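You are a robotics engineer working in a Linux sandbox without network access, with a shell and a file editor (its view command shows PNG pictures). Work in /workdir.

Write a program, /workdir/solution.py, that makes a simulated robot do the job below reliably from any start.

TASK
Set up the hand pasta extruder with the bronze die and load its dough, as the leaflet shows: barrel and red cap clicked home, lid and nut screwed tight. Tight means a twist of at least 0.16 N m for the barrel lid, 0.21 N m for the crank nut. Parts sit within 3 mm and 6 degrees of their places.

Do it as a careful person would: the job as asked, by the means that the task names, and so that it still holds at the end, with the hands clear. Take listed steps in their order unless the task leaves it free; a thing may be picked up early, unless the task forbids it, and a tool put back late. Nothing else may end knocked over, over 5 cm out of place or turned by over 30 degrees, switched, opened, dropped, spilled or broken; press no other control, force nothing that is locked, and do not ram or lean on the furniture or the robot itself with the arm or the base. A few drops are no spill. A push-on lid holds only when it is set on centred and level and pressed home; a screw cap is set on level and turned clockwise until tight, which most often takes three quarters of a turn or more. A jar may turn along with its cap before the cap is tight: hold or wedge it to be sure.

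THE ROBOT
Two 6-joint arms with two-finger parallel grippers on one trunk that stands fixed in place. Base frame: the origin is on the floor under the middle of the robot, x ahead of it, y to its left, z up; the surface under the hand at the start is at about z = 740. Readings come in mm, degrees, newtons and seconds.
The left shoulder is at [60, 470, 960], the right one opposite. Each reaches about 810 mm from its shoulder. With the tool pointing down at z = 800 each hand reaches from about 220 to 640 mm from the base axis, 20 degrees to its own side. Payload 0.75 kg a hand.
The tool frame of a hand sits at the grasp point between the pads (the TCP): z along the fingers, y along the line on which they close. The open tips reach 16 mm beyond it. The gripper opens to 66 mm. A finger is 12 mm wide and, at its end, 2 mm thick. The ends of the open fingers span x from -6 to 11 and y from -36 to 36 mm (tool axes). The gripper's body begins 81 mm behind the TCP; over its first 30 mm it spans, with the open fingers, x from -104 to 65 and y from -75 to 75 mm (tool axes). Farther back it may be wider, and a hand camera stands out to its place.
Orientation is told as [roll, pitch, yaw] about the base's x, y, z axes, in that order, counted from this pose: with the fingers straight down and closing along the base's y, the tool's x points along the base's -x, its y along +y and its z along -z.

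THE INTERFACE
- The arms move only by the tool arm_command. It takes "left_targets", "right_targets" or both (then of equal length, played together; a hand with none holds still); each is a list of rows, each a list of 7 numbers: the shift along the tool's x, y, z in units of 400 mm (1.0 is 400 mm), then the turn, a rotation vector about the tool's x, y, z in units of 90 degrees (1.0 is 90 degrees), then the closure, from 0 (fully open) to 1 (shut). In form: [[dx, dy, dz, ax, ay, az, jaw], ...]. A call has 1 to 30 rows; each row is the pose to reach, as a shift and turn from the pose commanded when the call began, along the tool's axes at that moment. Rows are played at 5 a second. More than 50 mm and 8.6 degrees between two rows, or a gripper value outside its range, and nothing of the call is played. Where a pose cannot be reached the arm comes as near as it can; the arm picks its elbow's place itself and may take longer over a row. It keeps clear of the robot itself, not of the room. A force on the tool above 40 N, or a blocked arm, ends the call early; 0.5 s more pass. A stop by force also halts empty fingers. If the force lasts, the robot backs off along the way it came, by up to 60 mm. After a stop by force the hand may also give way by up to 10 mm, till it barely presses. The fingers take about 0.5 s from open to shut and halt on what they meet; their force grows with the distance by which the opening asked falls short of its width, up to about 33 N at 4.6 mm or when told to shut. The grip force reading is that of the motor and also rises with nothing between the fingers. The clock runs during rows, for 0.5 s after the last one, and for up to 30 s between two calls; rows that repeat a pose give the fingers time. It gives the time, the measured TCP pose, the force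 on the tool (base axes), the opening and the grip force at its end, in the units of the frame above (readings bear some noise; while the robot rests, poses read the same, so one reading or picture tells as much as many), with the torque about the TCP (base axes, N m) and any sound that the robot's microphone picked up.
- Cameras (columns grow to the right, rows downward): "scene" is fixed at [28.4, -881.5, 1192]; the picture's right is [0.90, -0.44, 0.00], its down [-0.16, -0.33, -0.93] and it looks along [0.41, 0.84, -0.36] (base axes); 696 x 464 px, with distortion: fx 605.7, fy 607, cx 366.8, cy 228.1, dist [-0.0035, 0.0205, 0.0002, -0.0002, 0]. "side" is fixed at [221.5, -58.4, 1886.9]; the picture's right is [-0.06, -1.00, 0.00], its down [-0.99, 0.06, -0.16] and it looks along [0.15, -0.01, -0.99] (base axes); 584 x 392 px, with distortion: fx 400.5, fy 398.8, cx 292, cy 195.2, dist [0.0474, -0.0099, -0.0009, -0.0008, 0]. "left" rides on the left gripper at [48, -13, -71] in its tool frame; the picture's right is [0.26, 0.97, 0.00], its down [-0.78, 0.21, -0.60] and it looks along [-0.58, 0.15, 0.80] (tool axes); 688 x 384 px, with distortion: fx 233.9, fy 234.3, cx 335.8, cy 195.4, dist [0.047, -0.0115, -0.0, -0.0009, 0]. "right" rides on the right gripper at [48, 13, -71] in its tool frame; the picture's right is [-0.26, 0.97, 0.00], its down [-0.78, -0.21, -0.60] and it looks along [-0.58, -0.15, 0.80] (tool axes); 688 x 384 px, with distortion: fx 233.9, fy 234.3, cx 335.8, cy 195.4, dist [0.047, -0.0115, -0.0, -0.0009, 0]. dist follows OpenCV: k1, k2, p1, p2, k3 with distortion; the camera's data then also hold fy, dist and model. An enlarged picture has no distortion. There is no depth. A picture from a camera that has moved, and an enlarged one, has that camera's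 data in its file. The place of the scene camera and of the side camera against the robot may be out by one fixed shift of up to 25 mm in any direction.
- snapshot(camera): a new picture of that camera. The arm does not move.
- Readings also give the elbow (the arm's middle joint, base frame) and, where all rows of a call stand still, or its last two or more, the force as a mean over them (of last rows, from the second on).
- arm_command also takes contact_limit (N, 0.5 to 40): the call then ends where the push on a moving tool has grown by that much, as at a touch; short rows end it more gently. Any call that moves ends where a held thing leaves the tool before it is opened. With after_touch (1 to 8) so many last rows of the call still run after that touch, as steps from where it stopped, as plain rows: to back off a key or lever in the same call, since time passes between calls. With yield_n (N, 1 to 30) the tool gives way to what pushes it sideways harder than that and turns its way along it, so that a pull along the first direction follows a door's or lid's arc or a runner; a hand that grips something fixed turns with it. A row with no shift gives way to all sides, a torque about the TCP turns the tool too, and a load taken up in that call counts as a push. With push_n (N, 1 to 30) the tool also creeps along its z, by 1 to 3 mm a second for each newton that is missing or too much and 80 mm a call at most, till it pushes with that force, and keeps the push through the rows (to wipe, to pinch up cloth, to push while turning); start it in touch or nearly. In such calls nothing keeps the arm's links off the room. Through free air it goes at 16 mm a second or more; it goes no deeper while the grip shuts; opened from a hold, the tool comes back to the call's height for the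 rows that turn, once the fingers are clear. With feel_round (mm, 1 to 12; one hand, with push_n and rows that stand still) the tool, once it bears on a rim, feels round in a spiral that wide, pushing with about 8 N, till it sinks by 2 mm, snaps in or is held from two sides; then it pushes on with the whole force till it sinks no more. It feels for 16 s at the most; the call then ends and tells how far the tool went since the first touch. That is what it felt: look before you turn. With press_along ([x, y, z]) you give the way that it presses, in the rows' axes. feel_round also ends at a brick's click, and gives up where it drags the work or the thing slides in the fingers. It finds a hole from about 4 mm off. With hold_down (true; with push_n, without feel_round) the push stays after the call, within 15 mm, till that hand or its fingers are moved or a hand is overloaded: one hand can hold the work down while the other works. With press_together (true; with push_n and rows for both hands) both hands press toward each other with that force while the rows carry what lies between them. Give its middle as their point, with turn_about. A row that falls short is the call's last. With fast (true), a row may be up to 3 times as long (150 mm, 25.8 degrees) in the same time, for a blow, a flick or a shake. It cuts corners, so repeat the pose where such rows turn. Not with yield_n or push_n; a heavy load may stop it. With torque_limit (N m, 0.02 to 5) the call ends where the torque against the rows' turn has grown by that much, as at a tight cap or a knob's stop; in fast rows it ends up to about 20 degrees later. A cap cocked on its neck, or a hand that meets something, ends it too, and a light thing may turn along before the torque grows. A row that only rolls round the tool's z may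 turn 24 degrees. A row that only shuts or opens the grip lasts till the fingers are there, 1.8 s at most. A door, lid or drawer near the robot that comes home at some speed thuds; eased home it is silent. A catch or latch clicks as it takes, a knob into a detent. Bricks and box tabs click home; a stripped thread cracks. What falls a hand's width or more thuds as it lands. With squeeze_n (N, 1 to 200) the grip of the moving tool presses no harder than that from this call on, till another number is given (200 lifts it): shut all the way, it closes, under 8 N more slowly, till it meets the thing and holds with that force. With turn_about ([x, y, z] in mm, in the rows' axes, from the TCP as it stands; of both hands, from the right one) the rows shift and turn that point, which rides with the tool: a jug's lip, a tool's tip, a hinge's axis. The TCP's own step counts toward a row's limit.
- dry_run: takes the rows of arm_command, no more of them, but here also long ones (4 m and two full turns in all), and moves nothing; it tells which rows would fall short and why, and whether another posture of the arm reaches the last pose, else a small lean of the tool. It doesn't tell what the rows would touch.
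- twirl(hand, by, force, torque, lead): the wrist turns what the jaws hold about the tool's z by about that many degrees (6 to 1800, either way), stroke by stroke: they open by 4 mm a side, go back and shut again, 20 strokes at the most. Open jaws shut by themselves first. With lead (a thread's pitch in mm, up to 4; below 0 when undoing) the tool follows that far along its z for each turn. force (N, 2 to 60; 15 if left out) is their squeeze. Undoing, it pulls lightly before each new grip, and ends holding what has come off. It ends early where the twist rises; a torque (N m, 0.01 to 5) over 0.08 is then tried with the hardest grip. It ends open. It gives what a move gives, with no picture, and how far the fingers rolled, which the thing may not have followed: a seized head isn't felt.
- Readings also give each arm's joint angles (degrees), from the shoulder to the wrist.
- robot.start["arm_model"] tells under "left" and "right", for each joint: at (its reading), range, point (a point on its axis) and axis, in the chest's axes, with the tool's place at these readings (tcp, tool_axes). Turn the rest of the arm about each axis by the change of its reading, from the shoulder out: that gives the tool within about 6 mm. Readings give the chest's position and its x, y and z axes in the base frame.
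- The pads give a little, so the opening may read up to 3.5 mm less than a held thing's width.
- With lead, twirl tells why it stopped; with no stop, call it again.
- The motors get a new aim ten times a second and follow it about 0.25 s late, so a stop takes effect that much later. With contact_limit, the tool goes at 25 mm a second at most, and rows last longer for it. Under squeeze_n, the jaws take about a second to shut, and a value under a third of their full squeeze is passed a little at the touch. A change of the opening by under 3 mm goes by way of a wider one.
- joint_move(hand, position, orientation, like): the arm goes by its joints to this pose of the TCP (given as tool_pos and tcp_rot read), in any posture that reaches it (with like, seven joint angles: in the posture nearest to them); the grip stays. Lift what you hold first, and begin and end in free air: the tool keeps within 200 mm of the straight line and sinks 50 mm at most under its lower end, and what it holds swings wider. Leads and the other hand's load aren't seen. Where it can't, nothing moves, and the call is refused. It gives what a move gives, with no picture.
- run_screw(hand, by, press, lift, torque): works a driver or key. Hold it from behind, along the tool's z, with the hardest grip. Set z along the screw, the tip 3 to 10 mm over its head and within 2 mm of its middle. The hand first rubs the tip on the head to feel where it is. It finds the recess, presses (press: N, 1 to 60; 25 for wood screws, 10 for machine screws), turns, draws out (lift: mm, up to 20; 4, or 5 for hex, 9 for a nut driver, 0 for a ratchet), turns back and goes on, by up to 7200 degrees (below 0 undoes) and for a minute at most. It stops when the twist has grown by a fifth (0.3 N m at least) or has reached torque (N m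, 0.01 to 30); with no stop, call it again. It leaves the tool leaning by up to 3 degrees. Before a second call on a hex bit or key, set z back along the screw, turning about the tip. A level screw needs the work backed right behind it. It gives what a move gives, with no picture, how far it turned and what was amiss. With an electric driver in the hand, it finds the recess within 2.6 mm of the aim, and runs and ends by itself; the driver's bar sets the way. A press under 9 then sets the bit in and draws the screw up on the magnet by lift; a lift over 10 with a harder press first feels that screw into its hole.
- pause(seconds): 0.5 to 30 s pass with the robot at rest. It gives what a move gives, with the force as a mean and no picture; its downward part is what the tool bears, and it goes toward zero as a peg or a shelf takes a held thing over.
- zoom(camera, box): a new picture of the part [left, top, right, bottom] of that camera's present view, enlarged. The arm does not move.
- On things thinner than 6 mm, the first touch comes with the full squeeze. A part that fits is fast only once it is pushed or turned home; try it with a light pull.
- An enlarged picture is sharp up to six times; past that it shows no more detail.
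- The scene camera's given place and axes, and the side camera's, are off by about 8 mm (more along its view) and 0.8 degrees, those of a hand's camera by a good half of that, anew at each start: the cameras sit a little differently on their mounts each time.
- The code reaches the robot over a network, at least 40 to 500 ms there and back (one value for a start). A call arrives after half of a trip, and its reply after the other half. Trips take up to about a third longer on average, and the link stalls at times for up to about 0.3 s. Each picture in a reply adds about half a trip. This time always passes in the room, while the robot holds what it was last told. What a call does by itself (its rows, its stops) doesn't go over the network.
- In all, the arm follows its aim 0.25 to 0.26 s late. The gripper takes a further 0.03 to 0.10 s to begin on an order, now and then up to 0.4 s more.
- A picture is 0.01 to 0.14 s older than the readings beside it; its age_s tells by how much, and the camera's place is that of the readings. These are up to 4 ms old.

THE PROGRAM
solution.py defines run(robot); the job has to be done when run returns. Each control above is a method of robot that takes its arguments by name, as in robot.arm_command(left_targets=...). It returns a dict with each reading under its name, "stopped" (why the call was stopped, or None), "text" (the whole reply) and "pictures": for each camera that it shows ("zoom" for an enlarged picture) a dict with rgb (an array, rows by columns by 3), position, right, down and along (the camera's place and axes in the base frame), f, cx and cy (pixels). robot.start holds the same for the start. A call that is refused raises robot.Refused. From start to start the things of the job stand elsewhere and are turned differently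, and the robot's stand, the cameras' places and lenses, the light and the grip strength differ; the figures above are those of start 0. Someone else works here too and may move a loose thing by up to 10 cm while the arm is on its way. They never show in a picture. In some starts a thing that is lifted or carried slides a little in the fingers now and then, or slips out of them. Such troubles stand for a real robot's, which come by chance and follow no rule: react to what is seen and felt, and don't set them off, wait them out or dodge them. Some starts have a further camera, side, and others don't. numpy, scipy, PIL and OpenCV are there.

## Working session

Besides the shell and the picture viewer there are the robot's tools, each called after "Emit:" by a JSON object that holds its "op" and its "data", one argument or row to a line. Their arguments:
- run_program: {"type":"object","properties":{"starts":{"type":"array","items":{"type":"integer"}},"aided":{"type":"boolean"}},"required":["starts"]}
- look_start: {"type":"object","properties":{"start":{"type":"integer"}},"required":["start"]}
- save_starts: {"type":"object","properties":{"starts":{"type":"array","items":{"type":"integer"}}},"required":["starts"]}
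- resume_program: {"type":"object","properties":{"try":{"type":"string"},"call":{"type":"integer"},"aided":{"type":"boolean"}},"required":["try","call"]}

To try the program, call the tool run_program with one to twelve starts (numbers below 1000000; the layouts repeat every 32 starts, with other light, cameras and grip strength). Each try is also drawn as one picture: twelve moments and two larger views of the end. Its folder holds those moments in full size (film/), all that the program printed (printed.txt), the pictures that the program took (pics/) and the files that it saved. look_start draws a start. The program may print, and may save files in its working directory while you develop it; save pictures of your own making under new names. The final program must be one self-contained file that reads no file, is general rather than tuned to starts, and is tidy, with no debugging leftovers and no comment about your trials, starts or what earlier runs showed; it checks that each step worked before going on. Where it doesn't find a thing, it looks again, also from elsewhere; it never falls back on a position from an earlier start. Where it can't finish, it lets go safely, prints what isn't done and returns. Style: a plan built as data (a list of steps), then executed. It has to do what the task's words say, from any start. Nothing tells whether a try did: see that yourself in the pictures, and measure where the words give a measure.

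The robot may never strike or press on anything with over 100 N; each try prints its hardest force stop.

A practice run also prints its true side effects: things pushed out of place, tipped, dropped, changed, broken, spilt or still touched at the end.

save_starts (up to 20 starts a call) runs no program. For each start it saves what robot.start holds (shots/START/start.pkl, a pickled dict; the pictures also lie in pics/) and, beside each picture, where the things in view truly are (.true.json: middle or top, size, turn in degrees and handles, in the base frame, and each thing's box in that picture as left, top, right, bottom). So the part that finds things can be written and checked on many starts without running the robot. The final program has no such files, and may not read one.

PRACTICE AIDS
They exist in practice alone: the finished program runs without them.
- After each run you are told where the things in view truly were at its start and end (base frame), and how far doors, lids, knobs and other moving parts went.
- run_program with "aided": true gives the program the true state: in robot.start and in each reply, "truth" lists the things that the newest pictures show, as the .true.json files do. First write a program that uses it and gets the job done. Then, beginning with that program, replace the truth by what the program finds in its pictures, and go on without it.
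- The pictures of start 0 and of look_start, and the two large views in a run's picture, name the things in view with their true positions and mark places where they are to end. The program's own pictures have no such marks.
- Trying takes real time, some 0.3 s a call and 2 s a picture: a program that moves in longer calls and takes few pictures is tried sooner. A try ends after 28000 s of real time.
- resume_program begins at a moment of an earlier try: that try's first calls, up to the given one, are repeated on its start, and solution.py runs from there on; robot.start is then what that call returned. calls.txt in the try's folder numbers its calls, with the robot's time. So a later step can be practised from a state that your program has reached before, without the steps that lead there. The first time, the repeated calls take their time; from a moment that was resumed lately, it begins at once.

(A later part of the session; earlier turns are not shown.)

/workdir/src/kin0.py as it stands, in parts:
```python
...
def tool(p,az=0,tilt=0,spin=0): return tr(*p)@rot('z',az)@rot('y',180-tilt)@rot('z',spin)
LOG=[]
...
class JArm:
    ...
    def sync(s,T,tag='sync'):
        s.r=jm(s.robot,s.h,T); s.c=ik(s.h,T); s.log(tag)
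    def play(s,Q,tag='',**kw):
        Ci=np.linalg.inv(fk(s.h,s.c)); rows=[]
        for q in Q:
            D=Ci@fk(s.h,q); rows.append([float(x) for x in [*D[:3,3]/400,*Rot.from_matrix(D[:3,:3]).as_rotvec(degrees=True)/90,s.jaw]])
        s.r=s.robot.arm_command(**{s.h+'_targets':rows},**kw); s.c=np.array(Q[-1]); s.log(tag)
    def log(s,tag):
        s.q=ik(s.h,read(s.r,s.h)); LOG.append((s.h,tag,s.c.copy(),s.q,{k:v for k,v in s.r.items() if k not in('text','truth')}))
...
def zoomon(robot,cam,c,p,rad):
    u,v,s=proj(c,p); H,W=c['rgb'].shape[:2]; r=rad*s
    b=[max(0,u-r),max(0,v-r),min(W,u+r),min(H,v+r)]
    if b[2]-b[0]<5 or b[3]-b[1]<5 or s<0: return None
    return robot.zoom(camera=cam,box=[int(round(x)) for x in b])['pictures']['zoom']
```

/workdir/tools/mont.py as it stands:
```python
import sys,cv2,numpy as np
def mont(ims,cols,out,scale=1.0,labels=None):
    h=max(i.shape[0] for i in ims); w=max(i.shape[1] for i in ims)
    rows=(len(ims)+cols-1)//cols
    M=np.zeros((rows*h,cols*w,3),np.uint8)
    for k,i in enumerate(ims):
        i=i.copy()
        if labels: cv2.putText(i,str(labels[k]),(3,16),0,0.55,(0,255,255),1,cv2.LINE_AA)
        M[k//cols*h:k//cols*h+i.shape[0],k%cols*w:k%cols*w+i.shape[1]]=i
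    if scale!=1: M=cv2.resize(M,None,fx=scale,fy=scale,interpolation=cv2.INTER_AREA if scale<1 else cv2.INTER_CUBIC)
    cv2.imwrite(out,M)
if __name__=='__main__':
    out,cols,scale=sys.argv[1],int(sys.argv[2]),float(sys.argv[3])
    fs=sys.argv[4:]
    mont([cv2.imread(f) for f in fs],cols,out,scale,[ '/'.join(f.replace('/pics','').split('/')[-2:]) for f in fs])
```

View /workdir/view/a.png

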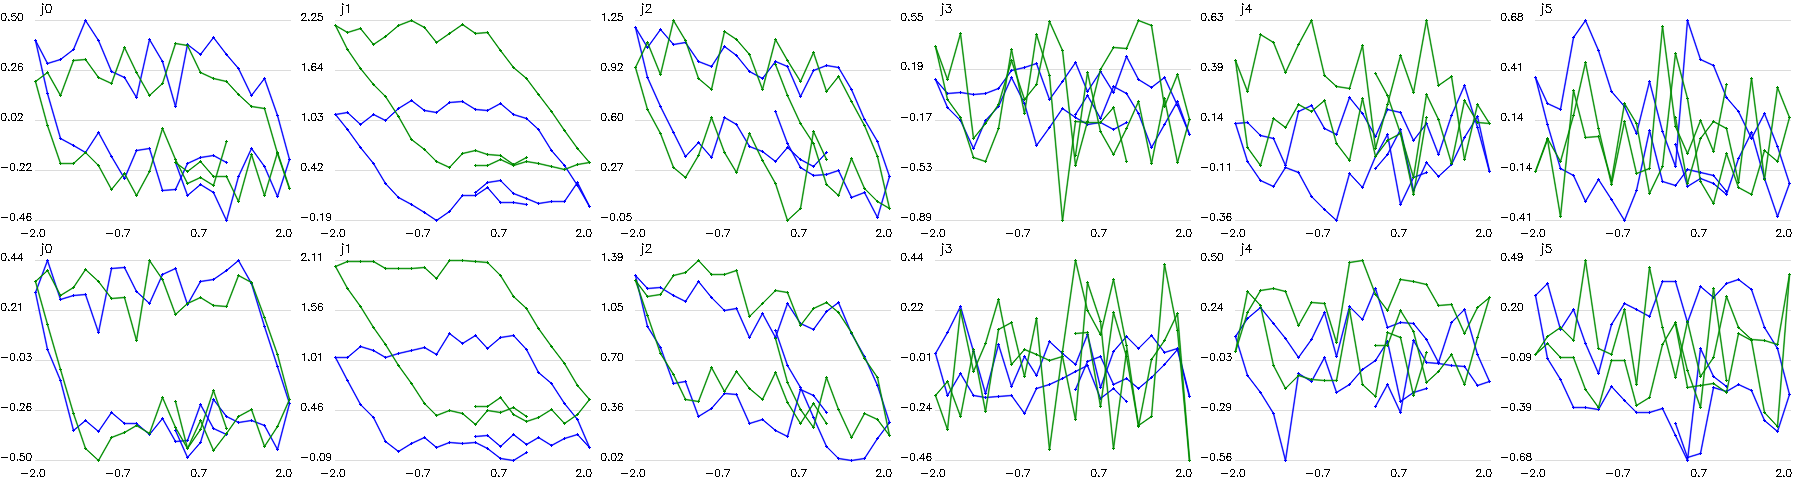

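```bash
cd /workdir && ls -l --time-style=full-iso runs/006_*/*.pkl runs/006_*/solution.py; python3 - <<'EOF'
import sys,glob,pickle,numpy as np; sys.path.insert(0,'/workdir/tools')
from mont import mont
def crop(p):
    im=p['rgb'][:,:,::-1]; h,w=im.shape[:2]; return np.ascontiguousarray(im[:,(w-h)//2:(w+h)//2])
t,P=pickle.load(open('/workdir/runs/006_start2/parts.pkl','rb'))
t,Q=pickle.load(open('/workdir/runs/006_start15/parts.pkl','rb'))
N=['small floured pan','swing wire arm','bronze rigatoni die','hopper funnel','feed auger','extruder crank','loop pusher','post cap','extruder barrel','barrel lid','crank nut','extruder stand']
mont([crop(P['scene',n] if n in('crank nut','extruder stand','extruder barrel','bronze rigatoni die') else Q['scene',n]) for n in N],4,'/workdir/view/a.png')
mont([crop(P['side',n] if n in('extruder stand',) else Q['side',n]) for n in N],4,'/workdir/view/b.png')
EOF
```

```text
-rw-r--r-- 1 agent agent   113485 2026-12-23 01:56:51.335895554 +0000 runs/006_start15/log.pkl
-rw-r--r-- 1 agent agent 26352527 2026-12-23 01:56:06.015671055 +0000 runs/006_start15/parts.pkl
-rw-r--r-- 1 agent agent     5014 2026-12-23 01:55:42.498736819 +0000 runs/006_start15/solution.py
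-rw-r--r-- 1 agent agent   113485 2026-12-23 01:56:50.683669049 +0000 runs/006_start2/log.pkl
-rw-r--r-- 1 agent agent 26352529 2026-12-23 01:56:07.511670988 +0000 runs/006_start2/parts.pkl
-rw-r--r-- 1 agent agent     5014 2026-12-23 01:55:43.921720989 +0000 runs/006_start2/solution.py
```

View /workdir/view/a.png

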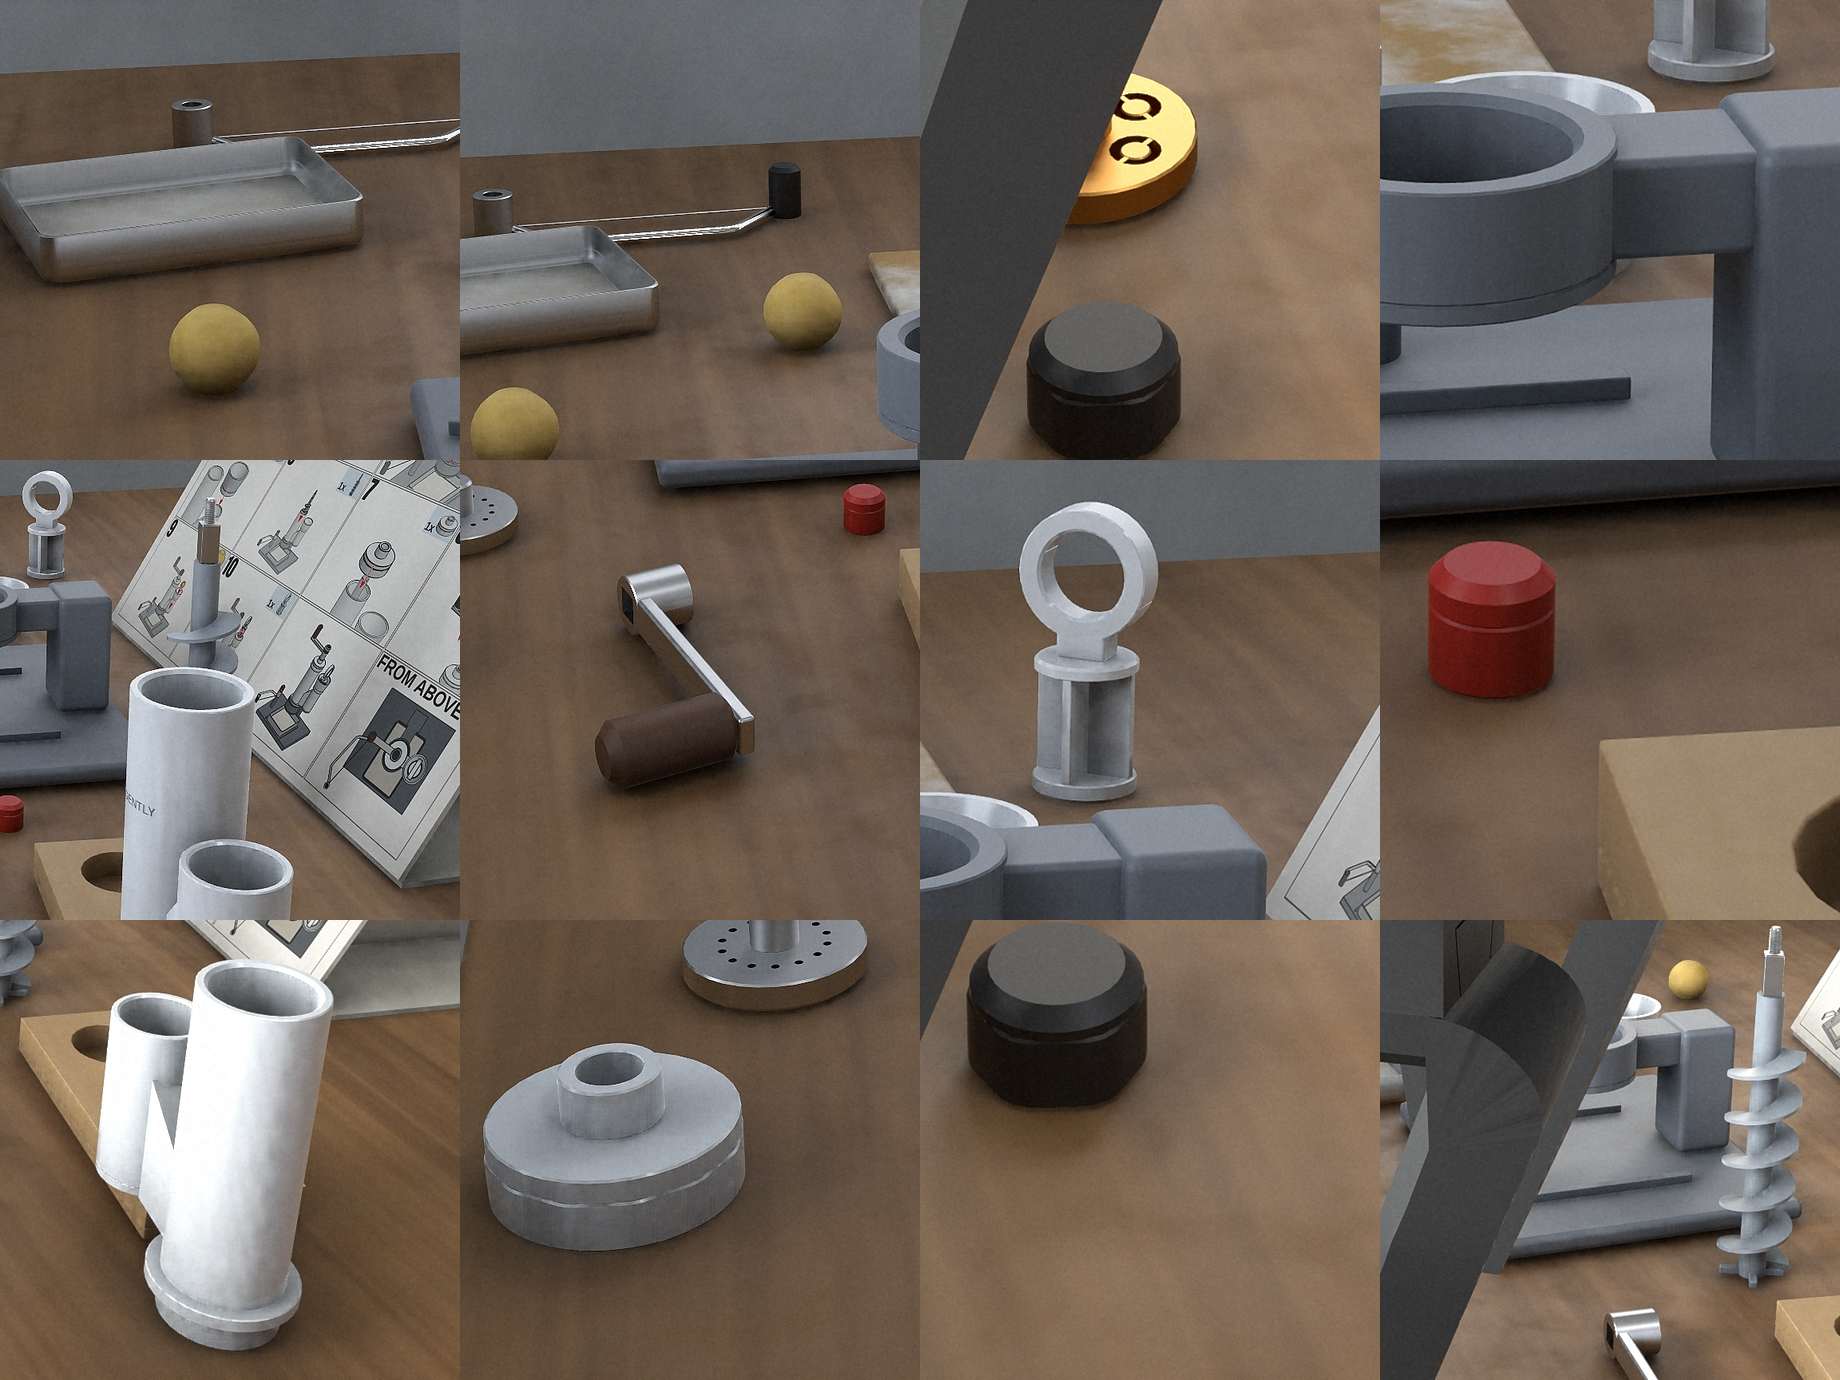

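View /workdir/view/b.png

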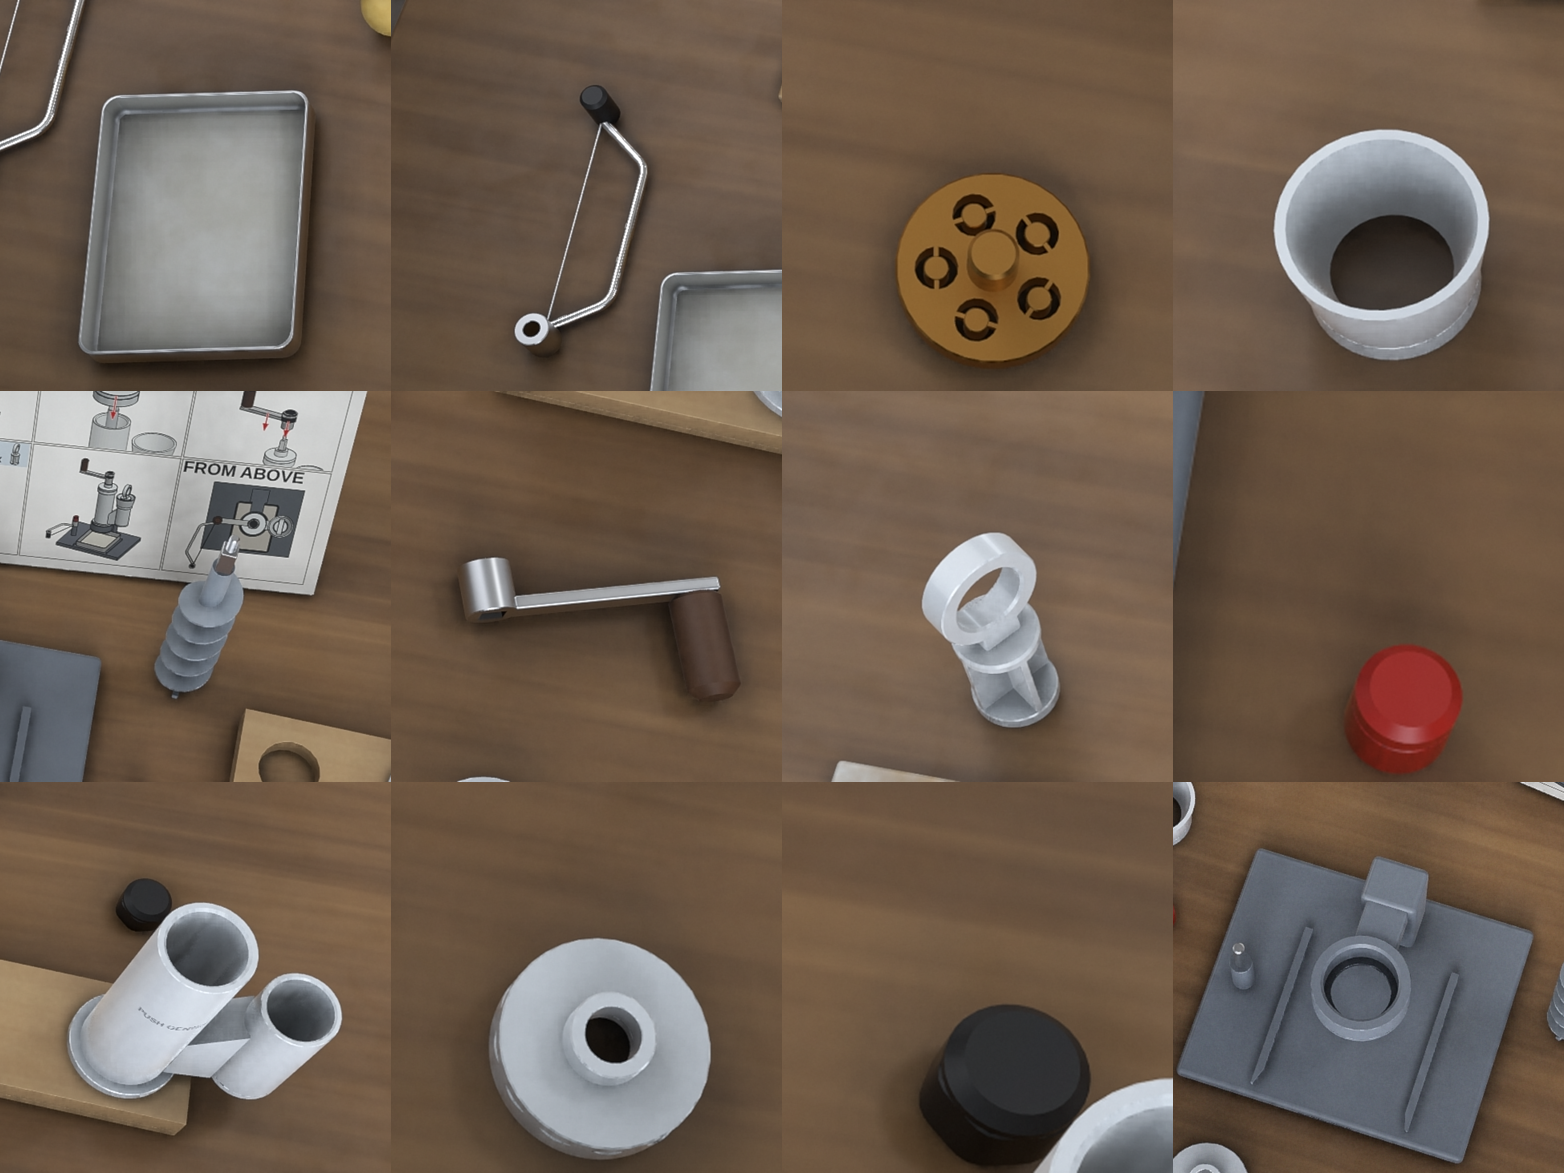

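```bash
cd /workdir && cat src/kin0.py > solution.py; cat >> solution.py <<'EOF'
def run(robot):
    L=JArm(robot,'left'); R=JArm(robot,'right')
    L.sync(tool([170,720,1080],66,0)); R.sync(tool([130,-200,1080],75,0))
    P={}; truth={}
    for cam in ('scene','side'):
        r=robot.snapshot(camera=cam); P[cam,'all']=r['pictures'][cam]
        for t in r['truth']: truth[t['name'],tuple(t['centre'])]=t
    truth=list(truth.values())
    for cam in ('scene','side'):
        c=P[cam,'all']; H,W=c['rgb'].shape[:2]
        P[cam,'full']=robot.zoom(camera=cam,box=[0,0,W,H])['pictures']['zoom']
        for t in truth:
            P[cam,t['name']]=zoomon(robot,cam,c,t['centre'],max(t['size'])*0.5+40)
    pickle.dump((truth,P),open('parts.pkl','wb'))
    R.sync(tool([400,-300,1000],20,30))
    e=np.eye(6)[0]
    for k in range(6): R.play([R.c],tag='zero')
    R.play([R.c+e],tag='x')
    for st in (.05,.2,.8):
        for k in range(8): R.play([R.c+e*st],tag=f'one{st}')
        for k in range(8): R.play([R.c+e*st*x for x in (.25,.5,.75,1,1,1)],tag=f'ramp{st}')
    pickle.dump(LOG,open('log.pkl','wb'))
EOF
```

```text
(no output)
```

Emit:
{"op": "run_program", "data": {
  "starts": [4,6,11,17],
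  "aided": true
}}

```text
start 4: the program ran to its end; ended at 111 s after 90 calls; force stops 0; side effects: none; picture: runs/007_start4/film.png
truly, at the start (base frame, mm): small floured pan middle [393.0, 225.0, 750.0], turned -123.0 degrees; swing wire arm middle [416.0, 354.0, 751.0], turned 180.0 degrees; bronze rigatoni die middle [372.0, -216.0, 751.0], turned 11.0 degrees; hopper funnel middle [343.0, -16.0, 758.0], turned 25.0 degrees; feed auger middle [347.0, -334.0, 834.0], turned -139.0 degrees; extruder crank middle [457.0, -327.0, 751.0], turned -73.0 degrees; firm dough ball middle [699.0, 234.0, 754.0], turned -99.0 degrees; firm dough ball middle [493.0, 470.0, 754.0], turned 7.0 degrees; loop pusher middle [595.0, 202.0, 786.0], turned -82.0 degrees; post cap middle [402.0, 99.0, 748.0], turned 117.0 degrees; extruder barrel middle [654.0, -181.0, 815.0], turned 82.0 degrees; barrel lid middle [454.0, -189.0, 755.0], turned -74.0 degrees; crank nut middle [613.0, -420.0, 749.0], turned -91.0 degrees; steel spaghetti die middle [356.0, -115.0, 751.0], turned -90.0 degrees; dough board middle [571.0, 315.0, 744.0], turned -90.0 degrees; extruder stand middle [531.0, 6.0, 785.0], turned -90.0 degrees
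truly, at the end (base frame, mm): small floured pan middle [393.0, 225.0, 750.0], turned -123.0 degrees; swing wire arm middle [416.0, 354.0, 751.0], turned 180.0 degrees; bronze rigatoni die middle [372.0, -216.0, 751.0], turned 11.0 degrees; hopper funnel middle [343.0, -16.0, 758.0], turned 25.0 degrees; feed auger middle [347.0, -334.0, 834.0], turned -139.0 degrees; extruder crank middle [457.0, -327.0, 751.0], turned -73.0 degrees; firm dough ball middle [699.0, 234.0, 754.0], turned -99.0 degrees; firm dough ball middle [493.0, 470.0, 754.0], turned 7.0 degrees; loop pusher middle [595.0, 202.0, 786.0], turned -82.0 degrees; post cap middle [402.0, 99.0, 748.0], turned 117.0 degrees; extruder barrel middle [654.0, -181.0, 815.0], turned 82.0 degrees; barrel lid middle [454.0, -189.0, 755.0], turned -74.0 degrees; crank nut middle [613.0, -420.0, 749.0], turned -91.0 degrees; steel spaghetti die middle [356.0, -115.0, 751.0], turned -90.0 degrees; drying block middle [581.0, -275.0, 750.0], turned -90.0 degrees; extruder stand middle [531.0, 6.0, 785.0], turned -90.0 degrees

start 6: the program ran to its end; ended at 106 s after 90 calls; force stops 0; side effects: none; picture: runs/007_start6/film.png
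truly, at the start (base frame, mm): small floured pan middle [380.0, 230.0, 750.0], turned -79.0 degrees; swing wire arm middle [371.0, 399.0, 751.0], turned -124.0 degrees; bronze rigatoni die middle [337.0, 37.0, 751.0], turned -150.0 degrees; hopper funnel middle [729.0, 267.0, 758.0], turned 65.0 degrees; feed auger middle [623.0, -17.0, 834.0], turned 116.0 degrees; extruder crank middle [312.0, -288.0, 751.0], turned -76.0 degrees; firm dough ball middle [615.0, 109.0, 754.0], turned 140.0 degrees; firm dough ball middle [653.0, 225.0, 754.0], turned -90.0 degrees; loop pusher middle [579.0, 449.0, 786.0], turned -26.0 degrees; post cap middle [271.0, 191.0, 748.0], turned 83.0 degrees; extruder barrel middle [443.0, -482.0, 766.0], turned 144.0 degrees; barrel lid middle [420.0, -218.0, 755.0], turned -4.0 degrees; crank nut middle [411.0, -343.0, 749.0], turned 13.0 degrees; steel spaghetti die middle [306.0, -115.0, 751.0], turned -90.0 degrees; extruder stand middle [481.0, 6.0, 785.0], turned -90.0 degrees; dough board middle [521.0, 315.0, 744.0], turned -90.0 degrees
truly, at the end (base frame, mm): small floured pan middle [380.0, 230.0, 750.0], turned -79.0 degrees; swing wire arm middle [371.0, 399.0, 751.0], turned -124.0 degrees; bronze rigatoni die middle [337.0, 37.0, 751.0], turned -150.0 degrees; hopper funnel middle [729.0, 267.0, 758.0], turned 65.0 degrees; feed auger middle [623.0, -17.0, 834.0], turned 116.0 degrees; extruder crank middle [312.0, -288.0, 751.0], turned -76.0 degrees; firm dough ball middle [615.0, 109.0, 754.0], turned 140.0 degrees; firm dough ball middle [653.0, 225.0, 754.0], turned -90.0 degrees; loop pusher middle [579.0, 449.0, 786.0], turned -26.0 degrees; post cap middle [271.0, 191.0, 748.0], turned 83.0 degrees;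 extruder barrel middle [443.0, -482.0, 766.0], turned 144.0 degrees; barrel lid middle [420.0, -218.0, 755.0], turned -4.0 degrees; crank nut middle [411.0, -343.0, 749.0], turned 13.0 degrees; steel spaghetti die middle [306.0, -115.0, 751.0], turned -90.0 degrees; drying block middle [534.0, -287.0, 750.0], turned -96.0 degrees; extruder stand middle [481.0, 6.0, 785.0], turned -90.0 degrees

start 11: the program ran to its end; ended at 86 s after 88 calls; force stops 0; side effects: none; picture: runs/007_start11/film.png
truly, at the start (base frame, mm): small floured pan middle [436.0, 243.0, 750.0], turned -100.0 degrees; swing wire arm middle [524.0, 561.0, 751.0], turned 167.0 degrees; bronze rigatoni die middle [416.0, 26.0, 751.0], turned -53.0 degrees; hopper funnel middle [411.0, 396.0, 758.0], turned 8.0 degrees; feed auger middle [725.0, -145.0, 834.0], turned -61.0 degrees; extruder crank middle [502.0, -269.0, 751.0], turned -70.0 degrees; firm dough ball middle [553.0, 435.0, 755.0], turned 45.0 degrees; firm dough ball middle [386.0, 144.0, 754.0], turned 159.0 degrees; loop pusher middle [660.0, 286.0, 786.0], turned -164.0 degrees; post cap middle [682.0, 210.0, 748.0], turned 82.0 degrees; extruder barrel middle [583.0, -420.0, 815.0], turned -176.0 degrees; barrel lid middle [517.0, -148.0, 755.0], turned 178.0 degrees; crank nut middle [366.0, -347.0, 749.0], turned 141.0 degrees; steel spaghetti die middle [406.0, -65.0, 751.0], turned -90.0 degrees; dough board middle [606.0, 408.0, 744.0], turned -83.0 degrees; extruder stand middle [581.0, 56.0, 785.0], turned -90.0 degrees
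truly, at the end (base frame, mm): small floured pan middle [436.0, 243.0, 750.0], turned -100.0 degrees; swing wire arm middle [524.0, 561.0, 751.0], turned 167.0 degrees; bronze rigatoni die middle [416.0, 26.0, 751.0], turned -53.0 degrees; hopper funnel middle [411.0, 396.0, 758.0], turned 8.0 degrees; feed auger middle [725.0, -145.0, 834.0], turned -61.0 degrees; extruder crank middle [502.0, -269.0, 751.0], turned -70.0 degrees; firm dough ball middle [553.0, 435.0, 755.0], turned 45.0 degrees; firm dough ball middle [386.0, 144.0, 754.0], turned 159.0 degrees; loop pusher middle [660.0, 286.0, 786.0], turned -164.0 degrees; post cap middle [682.0, 210.0, 748.0], turned 82.0 degrees; extruder barrel middle [583.0, -420.0, 815.0], turned -176.0 degrees; barrel lid middle [517.0, -148.0, 755.0], turned 178.0 degrees; crank nut middle [366.0, -347.0, 749.0], turned 141.0 degrees; steel spaghetti die middle [406.0, -65.0, 751.0], turned -90.0 degrees; drying block middle [631.0, -225.0, 750.0], turned -90.0 degrees; extruder stand middle [581.0, 56.0, 785.0], turned -90.0 degrees

start 17: the program ran to its end; ended at 83 s after 90 calls; force stops 0; side effects: none; picture: runs/007_start17/film.png
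truly, at the start (base frame, mm): small floured pan middle [315.0, 222.0, 750.0], turned -8.0 degrees; swing wire arm middle [309.0, 441.0, 751.0], turned -121.0 degrees; bronze rigatoni die middle [296.0, -188.0, 751.0], turned -14.0 degrees; hopper funnel middle [551.0, 426.0, 758.0], turned 91.0 degrees; feed auger middle [310.0, -322.0, 834.0], turned -25.0 degrees; extruder crank middle [413.0, -346.0, 751.0], turned -81.0 degrees; firm dough ball middle [474.0, 492.0, 754.0], turned 122.0 degrees; firm dough ball middle [399.0, 238.0, 755.0], turned 12.0 degrees; loop pusher middle [562.0, 205.0, 786.0], turned 159.0 degrees; post cap middle [504.0, 168.0, 748.0], turned -85.0 degrees; extruder barrel middle [653.0, -401.0, 815.0], turned 14.0 degrees; barrel lid middle [299.0, -33.0, 755.0], turned -59.0 degrees; crank nut middle [517.0, -147.0, 749.0], turned -12.0 degrees; extruder stand middle [481.0, 6.0, 785.0], turned -90.0 degrees; steel spaghetti die middle [306.0, -115.0, 751.0], turned -90.0 degrees; dough board middle [455.0, 280.0, 744.0], turned -100.0 degrees
truly, at the end (base frame, mm): small floured pan middle [315.0, 222.0, 750.0], turned -8.0 degrees; swing wire arm middle [309.0, 441.0, 751.0], turned -121.0 degrees; bronze rigatoni die middle [296.0, -188.0, 751.0], turned -14.0 degrees; hopper funnel middle [551.0, 426.0, 758.0], turned 91.0 degrees; feed auger middle [310.0, -322.0, 834.0], turned -25.0 degrees; extruder crank middle [413.0, -346.0, 751.0], turned -81.0 degrees; firm dough ball middle [474.0, 492.0, 754.0], turned 122.0 degrees; firm dough ball middle [399.0, 238.0, 755.0], turned 12.0 degrees; loop pusher middle [562.0, 205.0, 786.0], turned 159.0 degrees; post cap middle [504.0, 168.0, 748.0], turned -85.0 degrees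; extruder barrel middle [653.0, -401.0, 815.0], turned 14.0 degrees; barrel lid middle [299.0, -33.0, 755.0], turned -59.0 degrees; crank nut middle [517.0, -147.0, 749.0], turned -12.0 degrees; steel spaghetti die middle [306.0, -115.0, 751.0], turned -90.0 degrees; drying block middle [531.0, -275.0, 750.0], turned -90.0 degrees; extruder stand middle [481.0, 6.0, 785.0], turned -90.0 degrees
```

```bash
cd /workdir; ls -l --time-style=full-iso runs/007_*/log.pkl | cut -c30-; python3 - <<'EOF'
import sys,glob,pickle,numpy as np
np.set_printoptions(suppress=True,linewidth=200,precision=2)
for d in sorted(glob.glob('/workdir/runs/007*'))[:2]:
    L=pickle.load(open(d+'/log.pkl','rb'))
    for tag in ['zero']+[f'{a}{s}' for s in (.05,.2,.8) for a in('one','ramp')]:
        l=[x for x in L if x[1]==tag]; e=np.array([x[3]-x[2] for x in l])
        print(tag,e[:,0],'sd',e.std(0))
EOF
```

```text
2 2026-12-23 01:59:33.626583184 +0000 runs/007_start11/log.pkl
2 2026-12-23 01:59:32.907224131 +0000 runs/007_start17/log.pkl
2 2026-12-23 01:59:45.927661179 +0000 runs/007_start4/log.pkl
6 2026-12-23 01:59:43.226144878 +0000 runs/007_start6/log.pkl
zero [0.09 0.15 0.1  0.08 0.09 0.07] sd [0.03 0.01 0.04 0.06 0.07 0.06]
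one0.05 [-0.5  -0.38 -0.43 -0.33 -0.29 -0.31 -0.35 -0.39] sd [0.06 0.02 0.03 0.09 0.09 0.26]
ramp0.05 [-0.35 -0.43 -0.33 -0.29 -0.17 -0.22 -0.26 -0.33] sd [0.07 0.08 0.04 0.18 0.04 0.14]
one0.2 [-0.38 -0.37 -0.34 -0.31 -0.21 -0.38 -0.34 -0.46] sd [0.07 0.03 0.04 0.16 0.08 0.13]
ramp0.2 [-0.42 -0.54 -0.44 -0.36 -0.33 -0.51 -0.47 -0.44] sd [0.06 0.02 0.06 0.18 0.26 0.09]
one0.8 [-0.3  -0.39 -0.17 -0.39 -0.2  -0.46 -0.7  -0.21] sd [0.17 0.04 0.03 0.28 0.19 0.21]
ramp0.8 [-0.32 -0.39 -0.46 -0.3  -0.5  -0.59 -0.38 -0.39] sd [0.09 0.03 0.02 0.22 0.12 0.23]
zero [0.39 0.39 0.37 0.37 0.37 0.36] sd [0.01 0.02 0.03 0.02 0.04 0.02]
one0.05 [-0.24 -0.31 -0.33 -0.38 -0.43 -0.47 -0.4  -0.43] sd [0.07 0.02 0.02 0.17 0.05 0.11]
ramp0.05 [-0.17 -0.21 -0.24 -0.26 -0.31 -0.34 -0.41 -0.44] sd [0.09 0.01 0.02 0.29 0.02 0.24]
one0.2 [-0.64 -0.46 -0.35 -0.59 -0.58 -0.32 -0.4  -0.51] sd [0.11 0.02 0.04 0.19 0.1  0.2 ]
ramp0.2 [-0.5  -0.45 -0.54 -0.41 -0.53 -0.45 -0.3  -0.48] sd [0.07 0.05 0.07 0.18 0.1  0.19]
one0.8 [-0.38 -0.73 -0.46 -0.52 -0.65 -0.65 -0.54 -0.38] sd [0.12 0.02 0.06 0.2  0.14 0.15]
ramp0.8 [-0.57 -0.6  -0.69 -0.44 -0.49 -0.61 -0.39 -0.42] sd [0.1  0.02 0.04 0.12 0.16 0.21]
```

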